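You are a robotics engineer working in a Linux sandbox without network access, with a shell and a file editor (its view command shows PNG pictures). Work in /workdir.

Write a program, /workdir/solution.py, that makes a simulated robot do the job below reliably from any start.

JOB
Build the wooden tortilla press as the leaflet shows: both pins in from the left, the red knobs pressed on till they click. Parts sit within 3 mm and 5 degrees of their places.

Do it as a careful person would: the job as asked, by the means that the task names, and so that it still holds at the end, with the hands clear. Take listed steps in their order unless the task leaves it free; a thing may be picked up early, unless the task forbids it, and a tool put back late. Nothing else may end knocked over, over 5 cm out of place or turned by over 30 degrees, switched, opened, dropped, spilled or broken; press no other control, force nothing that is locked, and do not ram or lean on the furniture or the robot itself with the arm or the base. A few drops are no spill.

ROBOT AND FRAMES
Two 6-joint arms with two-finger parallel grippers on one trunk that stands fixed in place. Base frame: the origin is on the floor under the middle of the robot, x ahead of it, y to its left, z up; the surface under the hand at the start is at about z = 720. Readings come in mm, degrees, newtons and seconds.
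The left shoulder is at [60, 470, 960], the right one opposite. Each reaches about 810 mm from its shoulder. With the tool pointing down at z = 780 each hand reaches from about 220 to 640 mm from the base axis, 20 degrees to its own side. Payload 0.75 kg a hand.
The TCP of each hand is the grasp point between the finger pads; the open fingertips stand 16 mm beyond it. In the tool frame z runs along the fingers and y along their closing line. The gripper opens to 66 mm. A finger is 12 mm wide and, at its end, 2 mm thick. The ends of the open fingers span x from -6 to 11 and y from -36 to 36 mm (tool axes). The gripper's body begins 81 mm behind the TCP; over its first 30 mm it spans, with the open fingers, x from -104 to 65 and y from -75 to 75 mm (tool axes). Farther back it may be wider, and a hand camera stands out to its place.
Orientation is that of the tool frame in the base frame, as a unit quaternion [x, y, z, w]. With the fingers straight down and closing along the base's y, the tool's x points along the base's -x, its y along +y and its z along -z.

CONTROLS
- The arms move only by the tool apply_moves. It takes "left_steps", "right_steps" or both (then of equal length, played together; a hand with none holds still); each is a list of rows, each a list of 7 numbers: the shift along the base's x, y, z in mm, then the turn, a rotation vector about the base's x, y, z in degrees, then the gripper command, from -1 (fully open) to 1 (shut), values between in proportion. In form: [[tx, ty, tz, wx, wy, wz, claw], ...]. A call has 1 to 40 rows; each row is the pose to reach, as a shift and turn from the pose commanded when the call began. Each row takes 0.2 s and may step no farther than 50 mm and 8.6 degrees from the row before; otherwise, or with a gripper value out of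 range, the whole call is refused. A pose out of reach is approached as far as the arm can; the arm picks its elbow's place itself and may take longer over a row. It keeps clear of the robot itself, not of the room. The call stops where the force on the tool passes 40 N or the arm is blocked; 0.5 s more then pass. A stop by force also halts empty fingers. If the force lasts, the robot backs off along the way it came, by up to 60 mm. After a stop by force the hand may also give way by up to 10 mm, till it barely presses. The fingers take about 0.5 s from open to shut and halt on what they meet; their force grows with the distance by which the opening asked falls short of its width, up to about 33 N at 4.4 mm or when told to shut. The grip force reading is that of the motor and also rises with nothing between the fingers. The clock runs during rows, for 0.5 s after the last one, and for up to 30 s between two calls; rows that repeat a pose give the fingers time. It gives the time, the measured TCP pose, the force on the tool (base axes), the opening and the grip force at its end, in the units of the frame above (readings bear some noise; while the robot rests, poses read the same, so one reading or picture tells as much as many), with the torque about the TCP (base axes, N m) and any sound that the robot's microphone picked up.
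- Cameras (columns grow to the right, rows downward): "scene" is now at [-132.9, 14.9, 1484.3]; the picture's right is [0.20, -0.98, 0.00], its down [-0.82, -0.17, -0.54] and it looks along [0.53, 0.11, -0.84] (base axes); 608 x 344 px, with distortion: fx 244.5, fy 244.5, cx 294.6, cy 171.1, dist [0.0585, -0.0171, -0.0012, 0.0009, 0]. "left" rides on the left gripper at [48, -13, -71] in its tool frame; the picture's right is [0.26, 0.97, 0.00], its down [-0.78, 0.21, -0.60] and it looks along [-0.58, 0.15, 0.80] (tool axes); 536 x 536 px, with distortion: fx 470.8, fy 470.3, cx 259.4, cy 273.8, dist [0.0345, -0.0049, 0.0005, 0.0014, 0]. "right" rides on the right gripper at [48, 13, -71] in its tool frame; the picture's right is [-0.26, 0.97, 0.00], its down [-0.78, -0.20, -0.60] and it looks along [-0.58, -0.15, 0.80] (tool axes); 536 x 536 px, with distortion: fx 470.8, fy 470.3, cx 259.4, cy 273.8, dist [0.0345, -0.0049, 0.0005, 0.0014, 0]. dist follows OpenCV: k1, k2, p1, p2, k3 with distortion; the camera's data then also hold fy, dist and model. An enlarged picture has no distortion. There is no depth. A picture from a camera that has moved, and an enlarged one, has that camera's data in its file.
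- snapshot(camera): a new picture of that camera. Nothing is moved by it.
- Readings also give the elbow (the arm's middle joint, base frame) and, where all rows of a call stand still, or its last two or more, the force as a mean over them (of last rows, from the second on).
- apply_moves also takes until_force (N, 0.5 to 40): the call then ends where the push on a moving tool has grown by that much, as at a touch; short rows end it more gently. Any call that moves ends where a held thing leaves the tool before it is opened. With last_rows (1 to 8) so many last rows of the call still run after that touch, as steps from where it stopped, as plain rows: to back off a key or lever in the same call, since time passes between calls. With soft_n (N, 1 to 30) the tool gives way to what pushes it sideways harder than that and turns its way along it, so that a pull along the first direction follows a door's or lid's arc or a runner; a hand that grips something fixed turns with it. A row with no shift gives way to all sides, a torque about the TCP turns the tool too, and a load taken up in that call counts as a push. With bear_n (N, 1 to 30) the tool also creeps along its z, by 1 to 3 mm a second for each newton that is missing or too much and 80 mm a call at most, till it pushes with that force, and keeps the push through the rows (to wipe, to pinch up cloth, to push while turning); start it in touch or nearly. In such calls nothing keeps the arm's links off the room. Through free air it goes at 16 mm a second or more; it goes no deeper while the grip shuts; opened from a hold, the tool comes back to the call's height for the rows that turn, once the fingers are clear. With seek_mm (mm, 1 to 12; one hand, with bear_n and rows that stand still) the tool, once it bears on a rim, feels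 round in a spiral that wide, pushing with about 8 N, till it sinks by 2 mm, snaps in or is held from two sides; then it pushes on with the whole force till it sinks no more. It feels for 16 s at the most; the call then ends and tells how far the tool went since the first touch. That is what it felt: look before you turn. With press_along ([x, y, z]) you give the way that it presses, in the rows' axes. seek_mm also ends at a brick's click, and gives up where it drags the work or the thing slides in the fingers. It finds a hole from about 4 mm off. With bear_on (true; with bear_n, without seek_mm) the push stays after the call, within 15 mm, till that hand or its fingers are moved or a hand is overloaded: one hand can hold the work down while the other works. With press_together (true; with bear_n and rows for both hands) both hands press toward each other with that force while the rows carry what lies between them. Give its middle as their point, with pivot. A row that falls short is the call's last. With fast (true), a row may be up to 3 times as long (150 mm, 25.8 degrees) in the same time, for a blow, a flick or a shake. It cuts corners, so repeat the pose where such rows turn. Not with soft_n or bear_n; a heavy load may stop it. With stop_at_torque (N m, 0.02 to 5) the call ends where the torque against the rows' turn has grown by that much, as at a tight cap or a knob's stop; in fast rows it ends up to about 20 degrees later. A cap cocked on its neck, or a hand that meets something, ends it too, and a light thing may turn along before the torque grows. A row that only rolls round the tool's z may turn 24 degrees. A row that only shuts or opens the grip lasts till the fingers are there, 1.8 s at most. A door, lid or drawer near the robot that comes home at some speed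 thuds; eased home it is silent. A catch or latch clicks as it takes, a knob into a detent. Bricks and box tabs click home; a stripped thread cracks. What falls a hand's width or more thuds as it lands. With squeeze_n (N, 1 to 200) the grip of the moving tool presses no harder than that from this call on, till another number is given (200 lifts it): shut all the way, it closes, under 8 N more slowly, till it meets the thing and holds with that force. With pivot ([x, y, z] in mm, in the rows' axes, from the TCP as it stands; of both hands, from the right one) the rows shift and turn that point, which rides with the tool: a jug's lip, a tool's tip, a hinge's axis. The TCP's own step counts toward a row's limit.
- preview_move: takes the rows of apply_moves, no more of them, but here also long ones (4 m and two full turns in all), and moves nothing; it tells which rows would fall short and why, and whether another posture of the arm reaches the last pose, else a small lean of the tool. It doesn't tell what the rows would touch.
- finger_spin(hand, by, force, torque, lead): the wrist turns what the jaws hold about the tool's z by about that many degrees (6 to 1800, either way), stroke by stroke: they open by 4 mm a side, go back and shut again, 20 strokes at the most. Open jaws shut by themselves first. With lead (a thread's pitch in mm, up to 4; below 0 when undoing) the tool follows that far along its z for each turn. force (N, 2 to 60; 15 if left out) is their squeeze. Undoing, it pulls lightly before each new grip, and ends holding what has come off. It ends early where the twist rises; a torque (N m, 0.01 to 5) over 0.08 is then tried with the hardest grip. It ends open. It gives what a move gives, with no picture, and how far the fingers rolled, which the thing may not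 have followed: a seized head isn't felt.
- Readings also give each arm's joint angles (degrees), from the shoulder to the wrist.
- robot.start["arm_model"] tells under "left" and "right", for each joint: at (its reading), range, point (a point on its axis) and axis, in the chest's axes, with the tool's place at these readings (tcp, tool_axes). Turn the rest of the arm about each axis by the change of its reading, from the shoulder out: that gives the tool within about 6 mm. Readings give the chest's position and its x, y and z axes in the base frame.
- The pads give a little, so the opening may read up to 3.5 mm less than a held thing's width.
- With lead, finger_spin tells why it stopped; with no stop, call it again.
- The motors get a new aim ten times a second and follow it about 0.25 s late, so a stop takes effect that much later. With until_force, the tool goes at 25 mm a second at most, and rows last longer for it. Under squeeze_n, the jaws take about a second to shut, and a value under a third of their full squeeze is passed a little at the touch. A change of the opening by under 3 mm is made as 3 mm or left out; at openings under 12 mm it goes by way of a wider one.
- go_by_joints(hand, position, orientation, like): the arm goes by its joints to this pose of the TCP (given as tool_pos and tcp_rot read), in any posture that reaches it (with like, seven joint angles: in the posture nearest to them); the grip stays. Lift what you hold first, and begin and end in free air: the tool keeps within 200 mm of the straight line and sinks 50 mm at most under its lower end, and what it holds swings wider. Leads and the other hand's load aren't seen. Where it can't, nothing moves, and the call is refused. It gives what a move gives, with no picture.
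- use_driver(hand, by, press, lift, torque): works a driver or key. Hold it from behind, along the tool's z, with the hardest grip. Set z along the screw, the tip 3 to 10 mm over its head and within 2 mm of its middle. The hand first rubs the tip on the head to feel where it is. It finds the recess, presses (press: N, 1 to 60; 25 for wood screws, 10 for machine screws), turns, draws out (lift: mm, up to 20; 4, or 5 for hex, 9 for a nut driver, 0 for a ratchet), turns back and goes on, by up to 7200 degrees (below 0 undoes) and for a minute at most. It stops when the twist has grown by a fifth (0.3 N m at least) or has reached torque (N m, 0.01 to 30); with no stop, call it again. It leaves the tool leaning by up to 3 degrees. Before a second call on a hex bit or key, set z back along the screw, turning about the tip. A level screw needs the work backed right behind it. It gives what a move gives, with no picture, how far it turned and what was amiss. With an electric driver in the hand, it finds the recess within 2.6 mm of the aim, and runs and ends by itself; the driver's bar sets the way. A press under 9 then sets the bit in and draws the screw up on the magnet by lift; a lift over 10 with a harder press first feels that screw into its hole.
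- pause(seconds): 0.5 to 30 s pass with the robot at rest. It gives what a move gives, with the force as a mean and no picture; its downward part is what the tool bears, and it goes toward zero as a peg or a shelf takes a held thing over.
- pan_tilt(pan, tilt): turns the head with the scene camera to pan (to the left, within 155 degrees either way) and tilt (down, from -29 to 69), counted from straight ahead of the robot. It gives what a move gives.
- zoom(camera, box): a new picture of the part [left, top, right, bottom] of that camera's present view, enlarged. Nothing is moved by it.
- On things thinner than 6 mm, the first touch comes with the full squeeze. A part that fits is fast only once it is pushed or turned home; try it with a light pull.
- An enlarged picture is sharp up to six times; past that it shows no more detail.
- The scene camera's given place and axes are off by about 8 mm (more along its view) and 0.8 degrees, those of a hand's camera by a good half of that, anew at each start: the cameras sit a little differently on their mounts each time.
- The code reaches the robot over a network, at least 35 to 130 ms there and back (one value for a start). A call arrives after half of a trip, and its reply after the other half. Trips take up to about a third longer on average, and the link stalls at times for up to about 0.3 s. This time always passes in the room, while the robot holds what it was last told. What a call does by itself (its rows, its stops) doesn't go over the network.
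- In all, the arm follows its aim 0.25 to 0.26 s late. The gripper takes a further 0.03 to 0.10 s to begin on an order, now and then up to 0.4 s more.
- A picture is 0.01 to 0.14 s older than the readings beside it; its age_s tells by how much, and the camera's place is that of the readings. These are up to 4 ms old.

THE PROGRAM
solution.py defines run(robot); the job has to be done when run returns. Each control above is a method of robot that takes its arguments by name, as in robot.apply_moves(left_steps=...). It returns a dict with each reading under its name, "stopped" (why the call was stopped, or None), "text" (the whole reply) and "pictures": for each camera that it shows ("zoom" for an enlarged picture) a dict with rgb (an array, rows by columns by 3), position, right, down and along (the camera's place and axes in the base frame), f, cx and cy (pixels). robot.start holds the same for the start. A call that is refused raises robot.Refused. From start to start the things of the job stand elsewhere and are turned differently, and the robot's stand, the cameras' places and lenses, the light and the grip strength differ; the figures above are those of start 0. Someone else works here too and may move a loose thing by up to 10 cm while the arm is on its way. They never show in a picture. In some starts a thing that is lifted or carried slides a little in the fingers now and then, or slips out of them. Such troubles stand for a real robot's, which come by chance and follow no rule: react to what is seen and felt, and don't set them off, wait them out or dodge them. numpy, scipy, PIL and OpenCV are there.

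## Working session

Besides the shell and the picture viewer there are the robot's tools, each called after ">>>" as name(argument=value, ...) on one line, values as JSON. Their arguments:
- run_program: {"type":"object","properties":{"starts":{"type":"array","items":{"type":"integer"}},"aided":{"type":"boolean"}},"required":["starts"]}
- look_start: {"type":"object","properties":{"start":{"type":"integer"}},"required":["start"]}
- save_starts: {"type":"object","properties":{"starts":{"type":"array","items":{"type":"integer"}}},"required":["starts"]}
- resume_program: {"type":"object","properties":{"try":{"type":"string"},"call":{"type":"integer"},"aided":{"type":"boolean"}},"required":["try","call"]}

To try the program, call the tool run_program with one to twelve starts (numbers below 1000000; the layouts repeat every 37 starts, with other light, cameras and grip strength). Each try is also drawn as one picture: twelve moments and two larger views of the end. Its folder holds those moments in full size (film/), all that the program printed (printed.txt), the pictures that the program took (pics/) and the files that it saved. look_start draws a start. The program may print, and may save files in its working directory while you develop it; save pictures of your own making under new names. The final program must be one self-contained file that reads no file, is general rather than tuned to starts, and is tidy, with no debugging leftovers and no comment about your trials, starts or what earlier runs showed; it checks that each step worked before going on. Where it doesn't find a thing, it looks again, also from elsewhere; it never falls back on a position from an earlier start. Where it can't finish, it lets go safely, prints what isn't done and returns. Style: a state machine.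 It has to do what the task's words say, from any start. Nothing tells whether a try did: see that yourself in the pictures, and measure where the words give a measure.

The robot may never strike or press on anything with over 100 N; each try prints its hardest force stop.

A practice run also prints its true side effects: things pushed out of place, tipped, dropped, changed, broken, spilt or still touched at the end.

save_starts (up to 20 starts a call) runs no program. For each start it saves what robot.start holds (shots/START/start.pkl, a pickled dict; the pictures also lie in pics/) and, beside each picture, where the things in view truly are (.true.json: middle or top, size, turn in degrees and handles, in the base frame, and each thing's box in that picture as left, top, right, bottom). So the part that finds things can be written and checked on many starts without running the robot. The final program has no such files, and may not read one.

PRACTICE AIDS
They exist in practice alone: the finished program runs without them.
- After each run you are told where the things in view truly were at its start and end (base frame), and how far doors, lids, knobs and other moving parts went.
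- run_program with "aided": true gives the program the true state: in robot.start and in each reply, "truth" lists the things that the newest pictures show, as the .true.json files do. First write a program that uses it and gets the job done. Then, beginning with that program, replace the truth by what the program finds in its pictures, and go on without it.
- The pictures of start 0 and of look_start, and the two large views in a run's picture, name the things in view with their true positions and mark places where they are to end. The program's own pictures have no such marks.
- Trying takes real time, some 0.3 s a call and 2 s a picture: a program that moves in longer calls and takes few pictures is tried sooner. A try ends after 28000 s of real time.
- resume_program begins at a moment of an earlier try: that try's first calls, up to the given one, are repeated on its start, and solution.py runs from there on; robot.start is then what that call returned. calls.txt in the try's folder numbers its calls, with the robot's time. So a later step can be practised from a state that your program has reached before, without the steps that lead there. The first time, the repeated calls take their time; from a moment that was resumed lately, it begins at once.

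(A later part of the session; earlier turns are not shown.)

```bash
cd /workdir; cat src/b_shapes.py; cat dev/show.sh dev/s.sh dev/ret.py; ls runs/033_start53 runs/034_start45; ls /tmp/heavy/034_start45 /tmp/heavy/034_start45/st | head
```

```text
# ------------------------------------------------------------------------------------------------ shapes

class Shape:
    """Samples along a thing's edges, and the convex solids that it is made of.

    A sample has a point, a tangent, the normals of the two faces that meet there and a rounding radius. Samples
    without normals lie on a cylinder's axis and stand for its outline. Drawn lines are samples marked as ridges.
    """

    def __init__(self, step=2.0):
        self.step, self.rows, self.solids, self.corners = step, [], [], []

    def line(self, a, b, face1=0 * X, face2=0 * X, radius=0.0):
        a, b = np.array(a, float), np.array(b, float)
        count = max(2, int(round(length(b - a) / self.step)))
        for share in (np.arange(count) + 0.5) / count:
            self.rows.append([*(a + share * (b - a)), *unit(b - a), *face1, *face2, radius, 0])
        return self

    def solid(self, corners, normals, radius=0.0):
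        corners, normals = np.array(corners, float), unit(np.array(normals, float))
        centre = corners.mean(axis=0)
        self.corners += list(corners)
        self.solids.append((normals, (corners @ normals.T).max(axis=0), centre, length(corners - centre).max(), radius))
        return self

    def bulk(self, low, high, radius=0.0):
        """A box that hides and obstructs, but whose edges are not looked for."""
        return self.solid(list(itertools.product(*zip(low, high))), [*AXES, *-AXES], radius)

    def box(self, low, high, radius=0.0, without=()):
        """A box; `without` names faces, as their normals, whose edges are left out."""
        bounds = {-1: np.array(low, float) + radius, 1: np.array(high, float) - radius}
        for a, u, v in itertools.product(range(3), (-1, 1), (-1, 1)):
            b, c = (a + 1) % 3, (a + 2) % 3
            if not any(u * face[b] > 0 or v * face[c] > 0 for face in without):
                ends = np.zeros((2, 3))
                ends[:, a], ends[:, b], ends[:, c] = (low[a] + 1, high[a] - 1), bounds[u][b], bounds[v][c]
                self.line(*ends, u * AXES[b], v * AXES[c], radius)
        return self.bulk(low, high, radius)

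    def rectangle(self, centre, half1, half2, normal):
        corners = [np.add(centre, u * half1 + v * half2) for u, v in ((-1, -1), (1, -1), (1, 1), (-1, 1))]
        for a, b in zip(corners, corners[1:] + corners[:1]):
            self.line(a, b, normal, normal)
        return self

    def ring(self, centre, normal, radius, rim=False, ridge=False):
        across = np.roll(np.abs(normal), 1)
        count = int(2 * np.pi * radius / (self.step if rim or ridge else 1.0))
        for angle in (np.arange(count) + 0.5) * 2 * np.pi / count:
            out = across * np.cos(angle) + np.cross(normal, across) * np.sin(angle)
            self.rows.append([*np.add(centre, radius * out), *np.cross(normal, out), *normal, *(out if rim else normal), 0, ridge])
        return self

    def cylinder(self, a, b, radius, rims=(True, True)):
        a, b = np.array(a, float), np.array(b, float)
        axis = unit(b - a).round()
        self.line(a, b, radius=radius).line(b, a, radius=radius)
        for end, normal, wanted in zip((a, b), (-axis, axis), rims):
            if wanted:
                self.ring(end, normal, radius, rim=True)
        across, angles = np.roll(np.abs(axis), 1), np.arange(12) * np.pi / 6
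        around = np.outer(np.cos(angles), across) + np.outer(np.sin(angles), np.cross(axis, across))
        return self.solid([*(a + radius * around), *(b + radius * around)], [*around, axis, -axis], 0.1 * radius)

    def wedge(self, tip, root):
        """The solid between two quadrangles, with its edges at the tip and along the sides."""
        tip, root = np.array(tip, float), np.array(root, float)
        corners = np.vstack([tip, root])
        faces = unit(np.cross(np.roll(tip, -1, axis=0) - tip, root - tip))
        faces *= np.sign(np.sum(faces * (tip - corners.mean(axis=0)), axis=1))[:, None]
        for i in range(4):
            self.line(tip[i], root[i], faces[i - 1], faces[i]).line(tip[i], tip[(i + 1) % 4], faces[i], Z)
        return self.solid(corners, [*faces, Z, -Z])

    def finish(self):
        rows = np.array(self.rows, float).reshape(-1, 14)
        self.points, self.tangents, self.face1, self.face2 = np.split(rows[:, :12], 4, axis=1)
        self.radii, self.ridges = rows[:, 12], rows[:, 13] > 0
        self.outward = self.face1 + self.face2
        self.skin = np.vstack([(self.points + unit(self.outward) * self.radii[:, None])[::2], self.corners])
        self.middle = (self.skin.min(axis=0) + self.skin.max(axis=0)) / 2
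        self.size = length(self.skin - self.middle).max()
        return self

    def contour(self, eye):
        """Where the edges appear from a viewpoint, and which of them face it."""
        sight = unit(eye - self.points)
        facing1, facing2 = np.sum(sight * self.face1, axis=1), np.sum(sight * self.face2, axis=1)
        offset = unit(np.cross(self.tangents, sight))
        offset *= np.where(np.sum(offset * self.outward, axis=1) < 0, -1, 1)[:, None]
        inner = (facing1 > 0) & (facing2 > 0)
        offset[inner] = unit(self.outward[inner])
        return self.points + offset * self.radii[:, None], ~self.outward.any(axis=1) | (np.maximum(facing1, facing2) > 0.1)

    def hides(self, eye, points, margin=0.0):
        """Which points are hidden from the viewpoint by the solids, grown by a margin."""
        hidden, rays = np.zeros(len(points), bool), eye - points
        for normals, bounds, centre, size, radius in self.solids:
            share = np.clip(np.sum((centre - points) * rays, axis=1) / np.sum(rays * rays, axis=1), 0, 1)
            near = np.flatnonzero(length(points + share[:, None] * rays - centre) < size + margin)
            if len(near):
                rate = rays[near] @ normals.T
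                rate[np.abs(rate) < 1e-9] = 1e-9
                cross = (bounds + margin - 0.1 - 0.45 * radius - points[near] @ normals.T) / rate
                hidden[near] |= np.where(rate > 0, cross, 1).min(axis=1).clip(max=1) > np.where(rate < 0, cross, 0).max(axis=1).clip(min=0)
        return hidden

    def cast(self, origins, rays):
        """How far along each ray the first solid begins."""
        origins, rays = np.broadcast_arrays(origins, rays)
        depth = np.full(len(rays), np.inf)
        for normals, bounds, centre, size, _ in self.solids:
            near = np.flatnonzero(length(np.cross(rays, centre - origins)) < size)
            rate = rays[near] @ normals.T
            rate[np.abs(rate) < 1e-9] = 1e-9
            cross = (bounds - origins[near] @ normals.T) / rate
            enter, leave = np.where(rate < 0, cross, -np.inf).max(axis=1), np.where(rate > 0, cross, np.inf).min(axis=1)
            hit = (enter < leave) & (enter > 0)
            depth[near[hit]] = np.minimum(depth[near[hit]], enter[hit])
        return depth

    def gap(self, points):
        """About how far the nearest of the points is from the solids; below zero if it is inside."""
        if not len(points):
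            return np.inf
        return min((points @ normals.T - bounds).max(axis=1).min() for normals, bounds, *_ in self.solids)


# The board's origin lies on its top under the middle of the base, and the base's in the middle of its own top.
TABLE_Z, BOARD_THICKNESS, BASE_THICKNESS, BRACKET_HEIGHT, TENON = 720.0, 9.0, 28.0, 8.0, 14.0
BRACKET_END = 91.0
FAR_MORTISE, NEAR_MORTISE = np.array([100.0, 31.5, 0.0]), np.array([-100.0, 27.5, 0.0])
BLOCK_HOLE, POST_HOLE, LID_HOLE, LEVER_HOLE = 28.2 * Z, 64.5 * Z, np.array([84.2, 0, 28.2]), -101.0 * X
PIN_LENGTH, PIN_HEAD, KNOB_LENGTH = 98.0, 14.0, 19.0
FINGERTIP, WIDE_OPEN = np.array([2.8, 0.0, 16.0]), 66.0
STOCK = {"lid": [(0.7, -330.3, 0)], "lever": [(1, -195, 12)], "knob": [(40, -125.5, 14), (-40, -125.5, 14)],
         "post": [(-100, 295, 14), (-34, 295, 14)], "block": [(34, 295, 14), (100, 295, 14)], "bar": [],
         "pin": [(40, 226, 16), (-40, 226, 16)]}


def board_shape():
    shape = Shape(5.0).box((-135, -430, -BOARD_THICKNESS), (135, 430, 0), without=[-Z])
    shape.box((-125, 273, 0), (125, 317, 12), without=[-Z])
    shape.bulk((-420, -700, -60), (330, 700, -BOARD_THICKNESS))
    shape.step = 3.0
    for sx, sy in itertools.product((-1, 1), (-1, 1)):
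        for x, y in ((121, 56), (BRACKET_END, 86)):
            low, high = np.sort([[sx * x, sy * y, 0], [sx * 131, sy * 96, BRACKET_HEIGHT]], axis=0)
            shape.box(low, high, without=[-Z])
    for x, y, z in STOCK["pin"]:
        for dx, dy in itertools.product((-8.5, 8.5), (-16, -76)):
            shape.bulk((x + dx - 3, y + dy - 3, 0), (x + dx + 3, y + dy + 3, z))
    for x, y, z in STOCK["knob"]:
        for low, high, top in ((-12, -8.2, 6.8), (-8.2, 8.2, 3), (8.2, 12, 6.8)):
            shape.bulk((x + low, y - 21, 0), (x + high, y + 1.5, top))
    return shape


def base_shape():
    shape = Shape(3.0).box((-120, -85, -BASE_THICKNESS), (120, 85, 0), without=[-Z])
    shape.rectangle((-120.2, 0, -13.6), 60 * Y, 2.9 * Z, -X)
    shape.ring(0.3 * Z, Z, 62, ridge=True).ring(0.3 * Z, Z, 36, ridge=True)
    shape.step = 1.5
    for side in (-1, 1):
        shape.rectangle(FAR_MORTISE * (1, side, 1), 11.5 * X, 6.5 * Y, Z)
        shape.rectangle(NEAR_MORTISE * (1, side, 1), 7.5 * X, 10.5 * Y, Z)
    return shape


def upright_shape(half, height, hole, tenon):
    """A hinge block or lever post, with the origin in the middle of its shoulder."""
    shape = Shape().box((-16, -half, 0), (16, half, height), 1.2)
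    shape.box((-tenon[0], -tenon[1], 1.5 - TENON), (*tenon, 0), without=[Z, -Z])
    shape.rectangle(-TENON * Z, (tenon[0] - 1.5) * X, (tenon[1] - 1.5) * Y, -Z)
    return shape.ring(hole + half * Y, Y, 5.7).ring(hole - half * Y, -Y, 5.7)


def lid_shape():
    shape = Shape(3.0).box((-97.5, -85, 0), (66.6, 85, 17.6), 1.7).box((-89.4, -20, 17.6), (97.7, 20, 37.8), 1.7)
    for x in (-60, 10):
        shape.cylinder((x, 0, 37.8), (x, 0, 47), 3.75, (True, False))
    return shape.ring(LID_HOLE + 20 * Y, Y, 5.5).ring(LID_HOLE - 20 * Y, -Y, 5.5)


def lever_shape():
    shape = Shape(3.0).box((-115, -12, -12), (49.3, 12, 12), 1.9).box((49.3, -12, -12), (115, 12, 12), 5.0, without=[-X])
    return shape.ring(LEVER_HOLE + 12 * Y, Y, 6).ring(LEVER_HOLE - 12 * Y, -Y, 6)


def bar_shape():
    shape = Shape().box((-52, -16, -7), (52, 16, 7), 1.2)
    for x, side in itertools.product((-35, 35), (-1, 1)):
        shape.ring((x, 0, 7 * side), side * Z, 4.55)
    return shape


def pin_shape():
    """The origin is under the head, and the tip points along -y."""
    shape = Shape(1.5).cylinder(0 * Y, PIN_HEAD * Y, 11).cylinder(-86 * Y, 0 * Y, 5, (False, False))
    return shape.cylinder(-95 * Y, -88 * Y, 3, (False, False)).bulk((-1.5, -PIN_LENGTH, -1.5), (1.5, -95, 1.5))


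def knob_shape():
    """The origin is in the mouth of the hole, which faces +y."""
    shape = Shape(1.5).cylinder(-16 * Y, 0 * Y, 11).ring(-KNOB_LENGTH * Y, -Y, 8, rim=True).ring(0 * Y, Y, 4.1)
    return shape.bulk((-5.5, -KNOB_LENGTH, -5.5), (5.5, -16, 5.5))


def finger_section(back):
    """The corners of the finger on the tool's +y side, this far back from its tip, with the jaws shut."""
    low, high, inner, outer = -2.1 - 0.348 * back, 7.7 + 0.215 * back, 0.09 * back, 2.2 + 0.4 * back
    return [(x, y, FINGERTIP[2] - back) for x, y in ((low, inner), (high, inner), (high, outer), (low, outer))]


def knuckle_shape():
    shape = Shape(8.0).wedge(finger_section(50), [(-34, 6, -62), (30, 6, -62), (30, 33, -62), (-34, 33, -62)])
    return shape.box((-34, 6, -81), (30, 33, -62))


def palm_shape(side):
    """The gripper's rail, its motor and wrist, the hand camera and the block opposite it."""
    shape = Shape(12.0).box((-30, -75, -111), (30, 75, -81)).box((-35, -30, -225), (35, 30, -111))
    shape.box((47, -13 * side - 12, -105), (72, -13 * side + 12, -73)).box((-104, -25, -160), (-35, 25, -105))
    return shape


SHAPES = {name: shape.finish() for name, shape in {
    "board": board_shape(), "base": base_shape(), "block": upright_shape(11, 44.2, BLOCK_HOLE, (11, 6)),
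    "post": upright_shape(15, 80.2, POST_HOLE, (7, 10)), "lid": lid_shape(), "lever": lever_shape(), "bar": bar_shape(),
    "pin": pin_shape(), "knob": knob_shape(),
    "finger": Shape().wedge(finger_section(0), finger_section(50)), "knuckle": knuckle_shape(),
    "left": palm_shape(1), "right": palm_shape(-1), "forearm": Shape(15.0).box((-FOREARM, -35, -35), (0, 35, 35)),
    "platform": Shape(15.0).box((-60, -620, 775), (180, 620, 838), without=[-X, -Z]),
    "screen": Shape().bulk((-400, -200, -100), (400, 8, 400)),
    "shirt": Shape(15.0).box((-110, -650, -9), (110, -450, 70)),
    "leaflet": Shape(12.0).wedge([(265, -190, 260), (275, -190, 260), (275, 190, 260), (265, 190, 260)],
                                 [(170, -190, -9), (370, -190, -9), (370, 190, -9), (170, 190, -9)])}.items()}

#!/bin/bash
# show.sh RUN[_startN] from to : condensed log
r=$1; [[ $r == *_* ]] && d=$(printf %03d ${r%_*})_start${r#*_} || d=$(printf %03d $r)_*
awk -v a=${2:-0} -v b=${3:-99999} '$1>=a && $1<=b' /workdir/runs/$d/dev.txt | grep -v "${4:- look 0\| look 1\|   base \[}" | sed 's/  */ /g; s/\[ /[/g' | cut -c1-${5:-190}
#!/bin/bash
# s.sh RUN_start from to kind : log with only the shares of base and this kind
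/workdir/dev/show.sh $1 $2 $3 "${5:- base \[}" 400 | python3 -c "
import sys,re
for l in sys.stdin:
    l=l.rstrip()
    if ' look ' in l:
        a,b=l.split('|'); w=a.split(); l=' '.join(w[:4]+['%s %s'%(k,v) for k,v in zip(w[4::2],w[5::2]) if k in ('base',)+tuple('$4'.split(','))])
    l=re.sub(r' sd \[.*?\]','',l); l=re.sub(r'^ *(\d+) +\d+ ',r'\1 ',l)
    print(l[:150])"
"ret.py RUN start... : the way home of the base (belief) and the true board"
from sol import *
import re
for s in sys.argv[2:]:
    run='%d_%s'%(int(sys.argv[1]),s); L=open(rundir(run)+'/dev.txt').read().split('\n'); on=False; last=None; line=''
    looks={int(os.path.basename(f)[4:8]):f for f in dumps(run,'') if '/look' in f}
    print('==',run,end='')
    for l in L:
        if '=====' in l:
            on='return_base' in l
            if on: print('\n%s:'%l.split()[0],end=' ')
        if on and ' press ' in l: line='%s%s'%('L' if ' l miss' in l else '','R' if ' r miss' in l else '')+l.split()[3]
        if on and ('TROUBLE' in l or 'STOP' in l): print(l[10:70],end=' ')
        if on and ' base [' in l and 'ends' in l:
            (a,b)=json.loads(l.split('ends')[1]); now='%.0f(%.1f,%.1f)'%((a[0]+b[0])/2,a[1],b[1]); n=int(l.split()[0]); board=''
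            for k in (n,n-1,n-2):
                if k in looks and not board:
                    t=pickle.load(open(looks[k],'rb'))[5]; t=(t['things'] if isinstance(t,dict) else t) or []
                    board=''.join('B%d,%d'%tuple(x['centre'][:2]) for x in t if 'board' in x['name'])
            if line or last is None: print(line+'>'+now+(board if board!=last else ''),end=' '); last=board or last or ''
            line=''
    print()
runs/033_start53:
st

runs/034_start45:
calls.txt
dev.txt
film
film.png
log.jsonl
printed.txt
solution.py
st
/tmp/heavy/034_start45:
ov
pics
st

/tmp/heavy/034_start45/st:
look0006_001.pkl
look0015_002.pkl
look0021_003.pkl
look0025_004.pkl
```

View /workdir/start0/pics/000_scene.png

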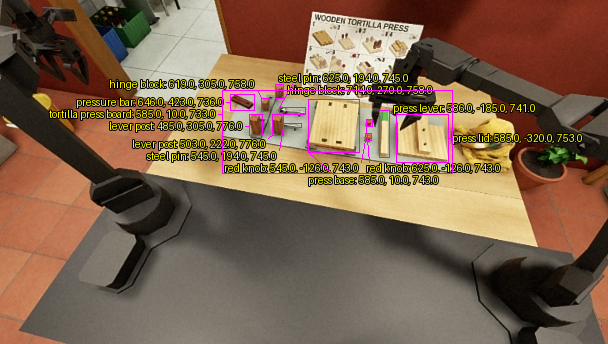

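```bash
cd /workdir/dev; cat t_snap.py; python3 t_snap.py 034 2>&1 | head -60; python3 t_snap.py 029 2>&1 | head -80
```

```text
"t_snap.py RUN : force readings on the way to each snap"
import glob,json,sys,numpy as np
for d in sorted(glob.glob('/workdir/runs/%s_*'%sys.argv[1])):
    try: L=[json.loads(l) for l in open(d+'/log.jsonl')]
    except Exception: continue
    for line in open(d+'/dev.txt'):
        if 'SOUND' in line and 'snap' in line:
            n=int(line.split()[0]); k=n-1; out=[]
            while L[k]['name']=='apply_moves' and 'left_steps' in L[k]['args'] and 'right_steps' in L[k]['args']:
                out.append('%.0f/%.0f'%(np.linalg.norm(L[k]['left_contact_force']),np.linalg.norm(L[k]['right_contact_force']))+('!' if L[k]['stopped'] else '')); k-=1
            print(d[-11:],n,len(out),*out[::-1])
034_start44 402 4 12/21 23/15 14/13 16/20
034_start44 628 3 5/21 16/7 19/12
034_start45 392 4 4/21 12/13 14/14 17/22
034_start45 666 3 11/20 18/11 20/10
034_start53 375 5 10/19 10/32 14/30 18/23 26/19
034_start53 608 3 7/25 16/11 15/13
034_start78 393 3 18/27 13/25 21/27
034_start78 692 3 4/20 15/24 14/31
034_start79 411 5 9/18 10/13 14/19 36/18 20/20
034_start79 660 4 7/20 14/13 17/32 19/21
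029_start10 410 5 11/23 7/10 14/19 19/38 21/22
029_start12 400 5 12/21 22/7 15/12 21/14 21/19
029_start18 383 3 15/20 11/13 15/20
/029_start6 501 5 6/28 15/23 26/29 16/21 22/20
```

```bash
cd /workdir/dev; cat t_lever.py t_pinch.py; python3 t_lever.py 034 "pick lever,true_up,report" 2>&1 | cut -c1-220 | head -50; ls ../runs/034_start78/st | tail -22
```

```text
"t_lever.py RUN : true offsets (x,y) of lid, bar, lever and lever pin in the base's axes, at each state from the lever on"
from sol import *
for d in sorted(glob.glob('/workdir/runs/%s_*'%sys.argv[1])):
    run='%d_%s'%(int(sys.argv[1]),d.split('start')[1]); print(run); files=dumps(run,''); looks=[f for f in files if '/look' in f]
    marks=[(int(l.split()[0]),' '.join(l.split()[3:6])) for l in open(d+'/dev.txt') if '=====' in l and any(k in l for k in sys.argv[2].split(','))]
    for n,name in marks:
        c=[f for f in looks if int(os.path.basename(f)[4:8])<=n]
        for f in c[::-1][:6]:
            t=pickle.load(open(f,'rb'))[5]; t=t['things'] if isinstance(t,dict) else t
            g=lambda k:[np.array(x['centre']) for x in t if x['name']==k]
            if len(g('hinge block'))==2 and len(g('lever post'))==2: break
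        else: continue
        B,P=np.mean(g('hinge block'),0)[:2],np.mean(g('lever post'),0)[:2]; u=unit(B-P); v=np.array([-u[1],u[0]]); M=(B+P)/2
        print('  ',n,name,*['%s %.1f'%(k.split()[-1],(p[:2]-M)@v) for k in ('press lid','pressure bar','press lever','steel pin') for p in g(k) if length(p[:2]-M)<130])
from sol import *
for run,tag in (('34_78','0934_true_up'),('34_53','0923_true_up')):
    job=state(run,tag); rig=job.rig
    for dy in (0,-50):
        job.bench.board.local=shifted(job.bench.board.local,dy*Y)
        for step in STEPS:
            if step.kind not in ('lid','bar','lever'): continue
            part=job.placed[step]; P=Planner(rig,job.bench,part); out=[]
            for x in (0,-15,-30,-45):
                best=None
                for arm in rig.arms:
                    for g in grasps(step.kind):
                        if abs(g.pose[1,1])<0.99: continue
                        s=P.stance(arm,Grasp(shifted(g.pose,x*X),g.width,g.cost),job.base.pose@pose(step.place),LIFTS,SKEWS[:1],1.0)
                        if s and (best is None or s.price<best.price): best=s
                out.append('x%d: %s'%(x,'-' if best is None else '%s %.1f+%.1f z%s o%d'%(best.arm.name[0],best.cost,best.grasp.cost,best.tool[:3,2].round(2).tolist(),best.opening)))
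            print(job.bench.board.at.round(),step.kind,*out)
34_44
   441 pick lever 1 lid 0.7 bar 0.9 pin 3.0
   445 pick lever 2 lid 0.7 bar 0.9 pin 3.0
   516 pick lever pin lid 0.7 bar 2.0 lever 0.1 pin 3.0
   576 pick lever knob lid 0.9 bar 2.2 lever 0.4 pin 2.9 pin 3.0
   869 true_up lever knob lid 0.5 bar 0.5 lever -2.5 pin 3.5 pin 2.5
   891 true_up lever knob lid 0.5 bar 0.5 lever 0.5 pin 3.5 pin 2.5
   896 report lever knob lid 0.5 bar 0.5 lever 0.5 pin 3.5 pin 2.5
34_45
   438 pick lever 1 lid -0.2 bar -0.3 pin 3.0
   507 pick lever pin lid -0.4 bar -0.6 lever 0.5 pin 3.0
   585 pick lever knob lid 0.0 bar -1.0 lever -1.0 pin 3.0 pin 3.0
   620 pick lever knob lid 0.0 bar -1.0 lever -1.0 pin 3.0 pin 3.0
   1067 true_up lever knob lid -1.1 bar -0.9 lever -3.0 pin 3.5 pin 2.5
   1093 true_up lever knob lid -4.5 bar -6.4 lever 14.1 pin 8.5 pin 2.5
   1114 true_up lever knob lid -3.2 bar -4.7 lever 11.6 pin 5.5 pin 2.5
   1146 true_up lever knob lid -0.9 bar -1.7 lever 8.2 pin 4.0 pin 2.5
   1178 true_up lever knob lid -0.6 bar -1.4 lever 5.5 pin 3.5 pin 2.5
34_53
   416 pick lever 1 lid 0.0 bar 0.6 pin 2.5
   498 pick lever pin lid 0.3 bar 0.8 lever -0.1 pin 3.5
   558 pick lever knob lid 0.0 bar 0.6 lever -0.3 pin 1.9 pin 3.5
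   923 true_up lever knob lid -0.1 bar 0.1 lever -1.0 pin 2.5 pin 2.5
   953 true_up lever knob lid -0.1 bar 0.1 lever 1.0 pin 2.5 pin 2.5
   958 report lever knob lid -0.1 bar 0.1 lever 1.0 pin 2.5 pin 2.5
34_78
   458 pick lever 1 lid -0.5 bar -0.5 pin 2.5
   543 pick lever pin lid -0.5 bar -0.5 lever 1.5 pin 2.5
   618 pick lever knob lid -0.6 bar -0.4 lever -1.5 pin 3.0 pin 3.0
   644 pick lever knob lid -0.6 bar -0.4 lever -1.5 pin 2.0 pin 3.0
   934 true_up lever knob lid -0.3 bar -1.2 lever -2.2 pin 3.0 pin 2.5
   957 true_up lever knob lid -1.3 bar -1.2 lever 7.7 pin 3.0 pin 2.5
   986 true_up lever knob lid -1.3 bar -1.2 lever -1.3 pin 3.0 pin 2.5
   1016 true_up lever knob lid -1.1 bar -0.9 lever -1.0 pin 2.5 pin 2.5
   1046 true_up lever knob lid -1.1 bar -0.9 lever 1.0 pin 3.5 pin 2.5
34_79
   462 pick lever 1 lid -0.6 bar -1.3 pin 2.5
   466 pick lever 2 lid -0.6 bar -1.3 pin 2.5
   537 pick lever pin lid -0.6 bar -1.3 lever -0.1 pin 2.5
   607 pick lever knob lid -0.6 bar -1.2 lever -0.1 pin 2.4 pin 3.5
   885 true_up lever knob lid -1.5 bar -2.5 lever -2.5 pin 3.5 pin 3.5
   915 true_up lever knob lid -1.5 bar -1.5 lever 0.5 pin 3.5 pin 3.5
   920 report lever knob lid -1.5 bar -1.5 lever 0.5 pin 3.5 pin 3.5
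state0472_mate.pkl
state0543_next_step.pkl
state0543_pick.pkl
state0555_mate.pkl
state0618_next_step.pkl
state0618_pick.pkl
state0629_mate.pkl
state0631_set_aside.pkl
state0644_next_step.pkl
state0644_pick.pkl
state0652_mate.pkl
state0699_next_step.pkl
state0699_return_base.pkl
state0734_return_base.pkl
state0800_return_base.pkl
state0848_return_base.pkl
state0928_return_base.pkl
state0934_true_up.pkl
state0957_true_up.pkl
state0986_true_up.pkl
state1016_true_up.pkl
state1046_true_up.pkl
```

```bash
cd /workdir/dev; python3 ret.py 034 44 45 53 78 79 | cut -c1-700; cat t_slide.py
```

```text
== 34_44
635: >-157(-1.7,-7.5) LR4>-150(1.3,-4.1)B535,-40 
672: LR6>-108(13.7,1.9) LR4>-90(15.8,-5.1)B536,-40 LR4>-69(16.0,-7.1) LR5>-55(16.9,-6.1) LR3>-46(15.7,-4.7) LR3>-38(16.2,-4.4) LR5>-32(15.4,-4.0)B537,-40 LR4>-29(14.0,0.2) LR3>-27(12.7,-0.3) LR5>-26(11.4,-1.0)B537,-41 LR9>-24(10.1,-1.5) LR9>-22(8.4,-1.2) LR6>-18(7.5,-1.2) LR5>-8(4.6,-1.4)B538,-41 
790: L1>-8(5.1,-1.3) L6>-9(1.4,-1.3) L6>-9(0.1,-1.7) 
823: LR3>-6(-0.2,-1.4) LR3>-2(-0.7,-1.0) LR4>1(-0.3,-1.2) 
863: 
== 34_45
673: >-204(-1.3,-1.5) LR5>-184(6.2,1.1)B585,10 LR3>-147(15.1,3.5) 
713: LR6>-108(13.2,0.4) LR4>-91(14.2,-2.9)B586,10 LR5>-70(13.6,-6.0) LR6>-55(12.3,-7.0) LR5>-46(12.3,-7.8) LR6>-38(10.7,-5.5) LR4>-34(7.9,0.8) 
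783: L1>-34(7.9,1.0) L5>-34(7.3,-1.8)B586,9 L7>-34(6.9,-3.1) L3>-34(6.8,-3.4) L1>-35(6.8,-3.5) L1>-35(6.8,-3.6) 
841: LR4>-26(8.5,-6.0) 
869: R1>-26(8.3,-6.1) R3>-25(10.0,-0.4) R9>-25(10.6,-0.3) R9>-25(11.1,-0.3)B586,10 
917: LR5>-24(10.6,-0.4) LR6>-21(9.4,-0.4)B587,10 LR6>-19(9.4,-0.5) LR7>-14(11.7,-1.9) 
976: L1>-14(12.0,-1.7) L3>-16(4.0,-1.6) L5>-18(-0.6,-1.9) 
1009: LR4>-11(-1.2,-1.6) LR5>-4(-1.2,-1.1) LR4>-2(-1.1,-1.1) LR6>1(-1.0,-0.7) 
1061: 
== 34_53
615: >-157(0.4,-3.3) LR7>-150(1.9,-2.9)B536,10 
648: LR4>-109(10.0,-0.2) LR5>-90(14.5,-10.8) LR5>-69(14.2,-15.0) LR6>-55(15.6,-16.8)B537,10 LR4>-46(13.3,-17.4) LR9>-37(14.0,-15.4) LR5>-31(13.4,-12.1) LR3>-25(13.7,-8.8) LR8>-21(15.3,-8.4) 
733: R1>-21(15.5,-8.8)B538,10 R4>-21(16.4,-7.4) R4>-21(20.1,-0.4) R9>-21(20.6,-0.5) R8>-21(20.9,-0.6) 
788: LR5>-18(18.7,-0.7) 
822: L2>-18(18.5,-0.6) L4>-20(11.2,-1.4) L4>-23(2.2,-1.4) L7>-24(0.6,-1.4) L1>-24(0.4,-1.5) 
870: LR3>-18(-0.6,-0.5) LR5>-11(-0.9,-0.0) LR4>-5(-0.8,-0.1) LR4>-2(-0.7,0.2) LR3>0(-0.6,0.1) 
917: 
== 34_78
699: >-203(-6.1,-4.8) LR3>-183(-13.3,-0.6)B585,10 LR4>-149(-12.5,1.2) 
734: LR4>-111(-13.8,0.4) LR4>-90(-13.4,4.2) LR5>-70(-11.4,6.1) LR3>-59(-7.5,1.4) LR5>-57(-5.8,-1.3) LR4>-52(-1.7,-9.5) LR5>-48(2.4,-16.6) LR4>-43(7.0,-25.3) 
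800: R1>-44(7.0,-25.4) R4>-43(8.4,-20.0) R3>-41(8.4,-13.9) R3>-40(9.8,-7.0) R6>-39(10.3,-2.7) 
848: LR4>-32(10.8,-4.8) LR6>-28(8.2,0.0) LR6>-23(4.1,-0.0) LR4>-17(2.4,-0.5) LR6>-10(0.7,-0.0) LR3>-5(-0.1,0.1) LR5>-1(0.6,0.1) LR6>0(0.5,0.1) 
928: 
== 34_79
667: >-158(1.7,-3.3) LR7>-150(3.7,-3.4)B535,-40 
700: LR4>-111(13.4,2.8) LR4>-89(19.9,-2.2)B536,-40 LR3>-71(18.8,-1.3) LR5>-58(23.7,-5.9) LR7>-57(24.3,-6.2) 
750: LR5>-47(20.4,-4.3) LR4>-39(18.3,-3.3) LR6>-32(16.7,-2.9) LR5>-28(14.3,0.4)B537,-40 LR6>-27(14.3,0.1) 
807: LR5>-24(11.3,0.3) LR6>-21(7.6,0.4) LR4>-18(6.6,0.4) LR5>-11(3.8,0.3) LR4>-5(2.0,0.3) LR4>-2(1.4,0.3) LR6>0(0.8,0.5)B538,-40 
879: 
"t_slide.py RUN from to : fingertips in the base's axes at each look"
from sol import *
run,a,b=sys.argv[1],int(sys.argv[2]),int(sys.argv[3]); L=log(run)
looks={int(os.path.basename(f)[4:8]):f for f in dumps(run,'') if '/look' in f}
import re
bases={int(l.split()[0]):l for l in open(rundir(run)+'/dev.txt') if ' base [' in l and 'ends' in l}
job=pickle.load(open(looks[min(k for k in looks if k>=a)],'rb'))[0]; B=job.bench.board.pose
for d in L:
    if not a<=d['n']<=b: continue
    tips={k:carry(np.array(d['arms'][k]['true']),FINGERTIP) for k in ('left','right')}
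    if d['name']=='apply_moves': print(d['n'],*['%s%s %s F%s'%(k[0],'*' if k+'_steps' in d['args'] else ' ',carry(inv(B),tips[k]).round(1).tolist(),np.array(d[k+'_contact_force']).round().astype(int).tolist()) for k in tips])
    if d['n'] in bases:
        v=[float(x) for x in re.findall(r'-?\d+\.\d*',bases[d['n']])[:6]]; T=B@pose(v[:3],v[3:])
        print('    base',v,'tips',*[carry(inv(T),tips[k]).round(1).tolist() for k in tips])
```

```bash
cd /workdir/dev; python3 t_slide.py 34_53 648 735 | cut -c1-200 | grep -A0 "base\|^6[5-9]\|^7" | head -90
```

```text
650 l  [-209.9, 463.4, 242.7] F[-1, -1, 4] r* [-207.8, -479.5, 249.4] F[12, 1, 3]
    base [-108.6, 4.9, 35.7, -0.1, 0.2, -2.4] tips [-121.1, 453.5, 207.4] [-79.5, -488.6, 212.5]
653 l* [-234.9, 86.0, 66.3] F[3, -4, 6] r  [-209.4, -480.0, 248.8] F[6, 1, 0]
654 l  [-237.1, 87.2, 64.4] F[0, 0, 5] r* [-246.7, -66.7, 63.4] F[-6, -12, 4]
    base [-108.2, 4.9, 35.4, -0.1, 0.1, -2.4] tips [-132.3, 76.7, 28.9] [-135.4, -77.4, 27.6]
658 l* [-234.9, 88.5, 22.3] F[-7, 7, 8] r  [-247.0, -65.5, 63.4] F[-4, -10, 4]
659 l* [-233.6, 87.9, 20.3] F[-5, 8, 8] r  [-246.9, -65.2, 63.6] F[-3, -8, 4]
660 l  [-233.2, 87.3, 20.5] F[-3, 6, 8] r* [-245.8, -68.5, 19.5] F[2, 2, 4]
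661 l  [-232.9, 87.0, 20.6] F[-4, 5, 7] r* [-244.6, -67.4, 20.4] F[-1, -5, -2]
662 l  [-232.9, 86.8, 20.7] F[-3, 4, 6] r* [-246.4, -70.3, 18.1] F[3, 8, -5]
663 l  [-232.8, 86.5, 21.1] F[-3, 4, 6] r* [-244.7, -65.4, 21.3] F[-4, -6, -4]
664 l  [-232.5, 86.3, 21.1] F[-3, 3, 7] r* [-243.9, -66.6, 21.1] F[4, 11, -2]
665 l  [-232.4, 86.1, 21.2] F[-2, 3, 7] r* [-244.5, -66.5, 21.0] F[5, 7, -4]
    base [-108.2, 4.9, 35.5, -0.1, 0.1, -2.4] tips [-127.5, 76.0, -14.4] [-133.1, -77.1, -14.8]
669 l* [-230.0, 85.5, 21.0] F[-7, 8, 7] r* [-240.5, -68.5, 21.3] F[-6, -11, 4]
670 l* [-229.6, 86.5, 20.5] F[6, -7, -5] r* [-240.0, -68.4, 21.4] F[-6, -12, 5]
671 l* [-210.5, 89.4, 20.7] F[-16, 12, 10] r* [-229.4, -61.5, 22.2] F[-12, -12, 9]
672 l* [-206.2, 89.7, 22.2] F[-9, 7, 4] r* [-227.0, -60.8, 22.9] F[-12, -11, 9]
673 l  [-205.0, 89.7, 22.2] F[-8, 7, 2] r* [-226.6, -60.2, 23.4] F[-12, -9, 8]
674 l  [-204.1, 89.8, 22.5] F[-7, 6, 2] r* [-226.1, -60.2, 23.5] F[-12, -6, 8]
675 l  [-203.6, 89.0, 23.5] F[-7, 6, 3] r* [-224.2, -61.1, 24.3] F[-15, -14, 6]
    base [-89.2, 1.7, 34.6, 0.2, 1.2, -6.0] tips [-122.6, 74.9, -13.9] [-127.4, -76.6, -12.8]
678 l* [-185.4, 88.0, 21.8] F[-13, 9, 10] r* [-211.2, -57.6, 23.8] F[-20, -20, 10]
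679 l  [-184.5, 88.1, 21.7] F[-10, 7, 10] r* [-209.2, -57.8, 23.9] F[-18, -16, 11]
680 l  [-182.8, 88.6, 21.6] F[-9, 6, 7] r* [-204.9, -57.1, 25.6] F[-16, -12, 10]
681 l  [-182.4, 88.2, 21.8] F[-7, 6, 8] r* [-202.9, -57.8, 26.2] F[-15, -12, 10]
682 l  [-182.2, 88.0, 21.8] F[-5, 6, 6] r* [-202.5, -57.8, 26.3] F[-10, -4, 10]
    base [-68.1, -0.6, 33.8, 0.3, 2.1, -7.0] tips [-123.5, 74.0, -16.8] [-126.1, -73.2, -11.9]
685 l* [-168.2, 87.1, 22.0] F[-14, 9, 10] r* [-194.9, -53.5, 25.9] F[-20, -19, 13]
686 l  [-166.6, 87.3, 21.4] F[-8, 6, 8] r* [-189.7, -53.5, 25.7] F[-18, -17, 11]
687 l  [-166.0, 87.1, 21.5] F[-7, 6, 7] r* [-189.2, -53.6, 25.8] F[-12, -9, 8]
688 l  [-165.7, 87.1, 21.6] F[-8, 4, 6] r* [-188.6, -53.1, 25.6] F[-19, -18, 9]
689 l  [-165.4, 86.9, 21.7] F[-7, 4, 6] r* [-188.4, -52.8, 25.4] F[-12, -5, 10]
690 l  [-165.0, 86.7, 21.7] F[-5, 5, 6] r* [-188.2, -52.9, 25.2] F[-5, 3, 8]
    base [-53.8, -0.9, 34.0, 0.4, 3.0, -7.8] tips [-121.3, 71.6, -18.9] [-125.4, -69.8, -15.2]
693 l* [-157.6, 84.6, 21.8] F[-14, 11, 12] r* [-183.1, -50.5, 23.6] F[-18, -20, 12]
694 l  [-156.9, 84.7, 22.0] F[-12, 10, 11] r* [-182.7, -50.3, 23.6] F[-13, -9, 9]
695 l  [-156.1, 84.3, 21.5] F[-10, 8, 8] r* [-179.6, -51.6, 23.5] F[-15, -13, 6]
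696 l  [-155.7, 84.2, 21.5] F[-8, 6, 8] r* [-178.1, -52.1, 23.7] F[-14, -12, 6]
    base [-45.0, -2.3, 33.9, 0.4, 2.9, -7.4] tips [-120.2, 71.5, -18.8] [-125.0, -66.6, -16.3]
699 l* [-150.5, 83.4, 20.7] F[-14, 11, 10] r* [-173.9, -49.6, 23.3] F[-16, -17, 9]
700 l* [-148.1, 85.5, 20.5] F[2, 0, -5] r* [-172.7, -47.9, 23.5] F[-16, -16, 8]
701 l  [-147.3, 85.5, 20.9] F[3, -2, -7] r* [-172.3, -47.6, 23.2] F[-15, -11, 8]
702 l  [-147.1, 85.4, 21.2] F[4, -2, -7] r* [-172.2, -47.4, 23.2] F[-10, -4, 8]
703 l  [-146.9, 85.4, 21.5] F[3, -2, -8] r* [-172.0, -47.4, 23.1] F[-12, -6, 8]
704 l  [-146.8, 85.4, 21.7] F[3, -2, -8] r* [-171.8, -47.3, 23.1] F[-6, 1, 9]
705 l  [-146.7, 85.3, 21.9] F[3, -1, -7] r* [-171.4, -47.2, 23.1] F[-8, -2, 10]
706 l  [-146.6, 85.3, 22.2] F[3, -2, -7] r* [-171.2, -46.8, 23.1] F[-6, 4, 10]
707 l  [-146.3, 85.3, 22.3] F[3, -2, -7] r* [-167.6, -48.7, 23.5] F[-4, 1, 4]
    base [-35.5, -1.0, 33.7, 0.3, 2.8, -7.1] tips [-119.9, 71.9, -17.5] [-124.5, -63.7, -16.2]
710 l* [-144.5, 84.7, 21.1] F[-13, 10, 11] r* [-165.4, -47.6, 23.2] F[-16, -19, 10]
711 l  [-144.0, 84.6, 21.1] F[-13, 9, 12] r* [-165.1, -47.6, 23.1] F[-17, -17, 10]
712 l  [-143.7, 84.7, 21.1] F[-12, 8, 11] r* [-164.8, -47.7, 22.8] F[-14, -12, 6]
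713 l  [-143.4, 84.7, 20.8] F[-10, 6, 9] r* [-164.5, -47.7, 22.9] F[-19, -18, 6]
714 l  [-143.0, 84.8, 20.4] F[-9, 6, 7] r* [-161.0, -48.4, 22.8] F[-16, -15, 7]
    base [-29.3, 0.4, 32.3, 0.4, 2.6, -6.1] tips [-121.3, 71.7, -17.8] [-125.2, -62.6, -14.9]
717 l* [-140.7, 84.4, 21.2] F[-11, 9, 2] r* [-160.0, -47.7, 22.6] F[-17, -17, 8]
718 l  [-140.2, 84.2, 21.5] F[-9, 8, 1] r* [-159.6, -47.5, 22.7] F[-17, -15, 8]
719 l  [-139.0, 83.6, 22.1] F[-6, 6, 1] r* [-155.5, -47.9, 22.5] F[-15, -12, 6]
    base [-24.0, 2.2, 31.9, 0.4, 2.6, -5.4] tips [-121.5, 70.1, -15.7] [-125.6, -62.3, -14.8]
722 l* [-135.6, 82.4, 20.9] F[-11, 9, 8] r* [-152.6, -45.9, 22.6] F[-17, -19, 9]
723 l  [-135.6, 82.4, 20.9] F[-10, 8, 7] r* [-152.5, -45.9, 22.7] F[-17, -16, 8]
724 l  [-135.2, 82.3, 20.8] F[-9, 7, 6] r* [-152.2, -46.0, 22.7] F[-17, -14, 6]
725 l  [-135.0, 82.2, 21.0] F[-8, 6, 7] r* [-151.8, -45.9, 22.8] F[-14, -9, 8]
726 l  [-134.8, 82.1, 21.0] F[-8, 7, 7] r* [-151.7, -45.9, 22.7] F[-14, -13, 7]
727 l  [-134.6, 82.2, 20.9] F[-8, 7, 6] r* [-151.7, -45.7, 22.7] F[-12, -7, 8]
728 l  [-134.7, 82.5, 20.9] F[-8, 6, 6] r* [-151.6, -45.7, 22.6] F[-10, -2, 8]
729 l  [-134.5, 82.6, 20.8] F[-7, 6, 6] r* [-151.5, -45.4, 22.7] F[-14, -7, 8]
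    base [-20.2, 3.2, 31.7, 0.4, 2.5, -5.7] tips [-121.0, 67.6, -16.5] [-125.3, -61.5, -14.3]
732 l* [-140.9, 82.1, 64.2] F[9, -5, -11] r  [-151.6, -45.3, 22.8] F[-12, -4, 7]
733 l  [-141.3, 82.2, 64.3] F[8, -5, -10] r* [-160.3, -46.2, 58.4] F[4, 6, -7]
734 l* [-207.8, 462.3, 244.7] F[2, 0, 7] r  [-159.6, -45.0, 60.9] F[3, 6, -6]
735 l  [-208.4, 462.4, 243.7] F[-1, -1, 5] r* [-205.5, -478.9, 251.7] F[12, 1, 1]
```

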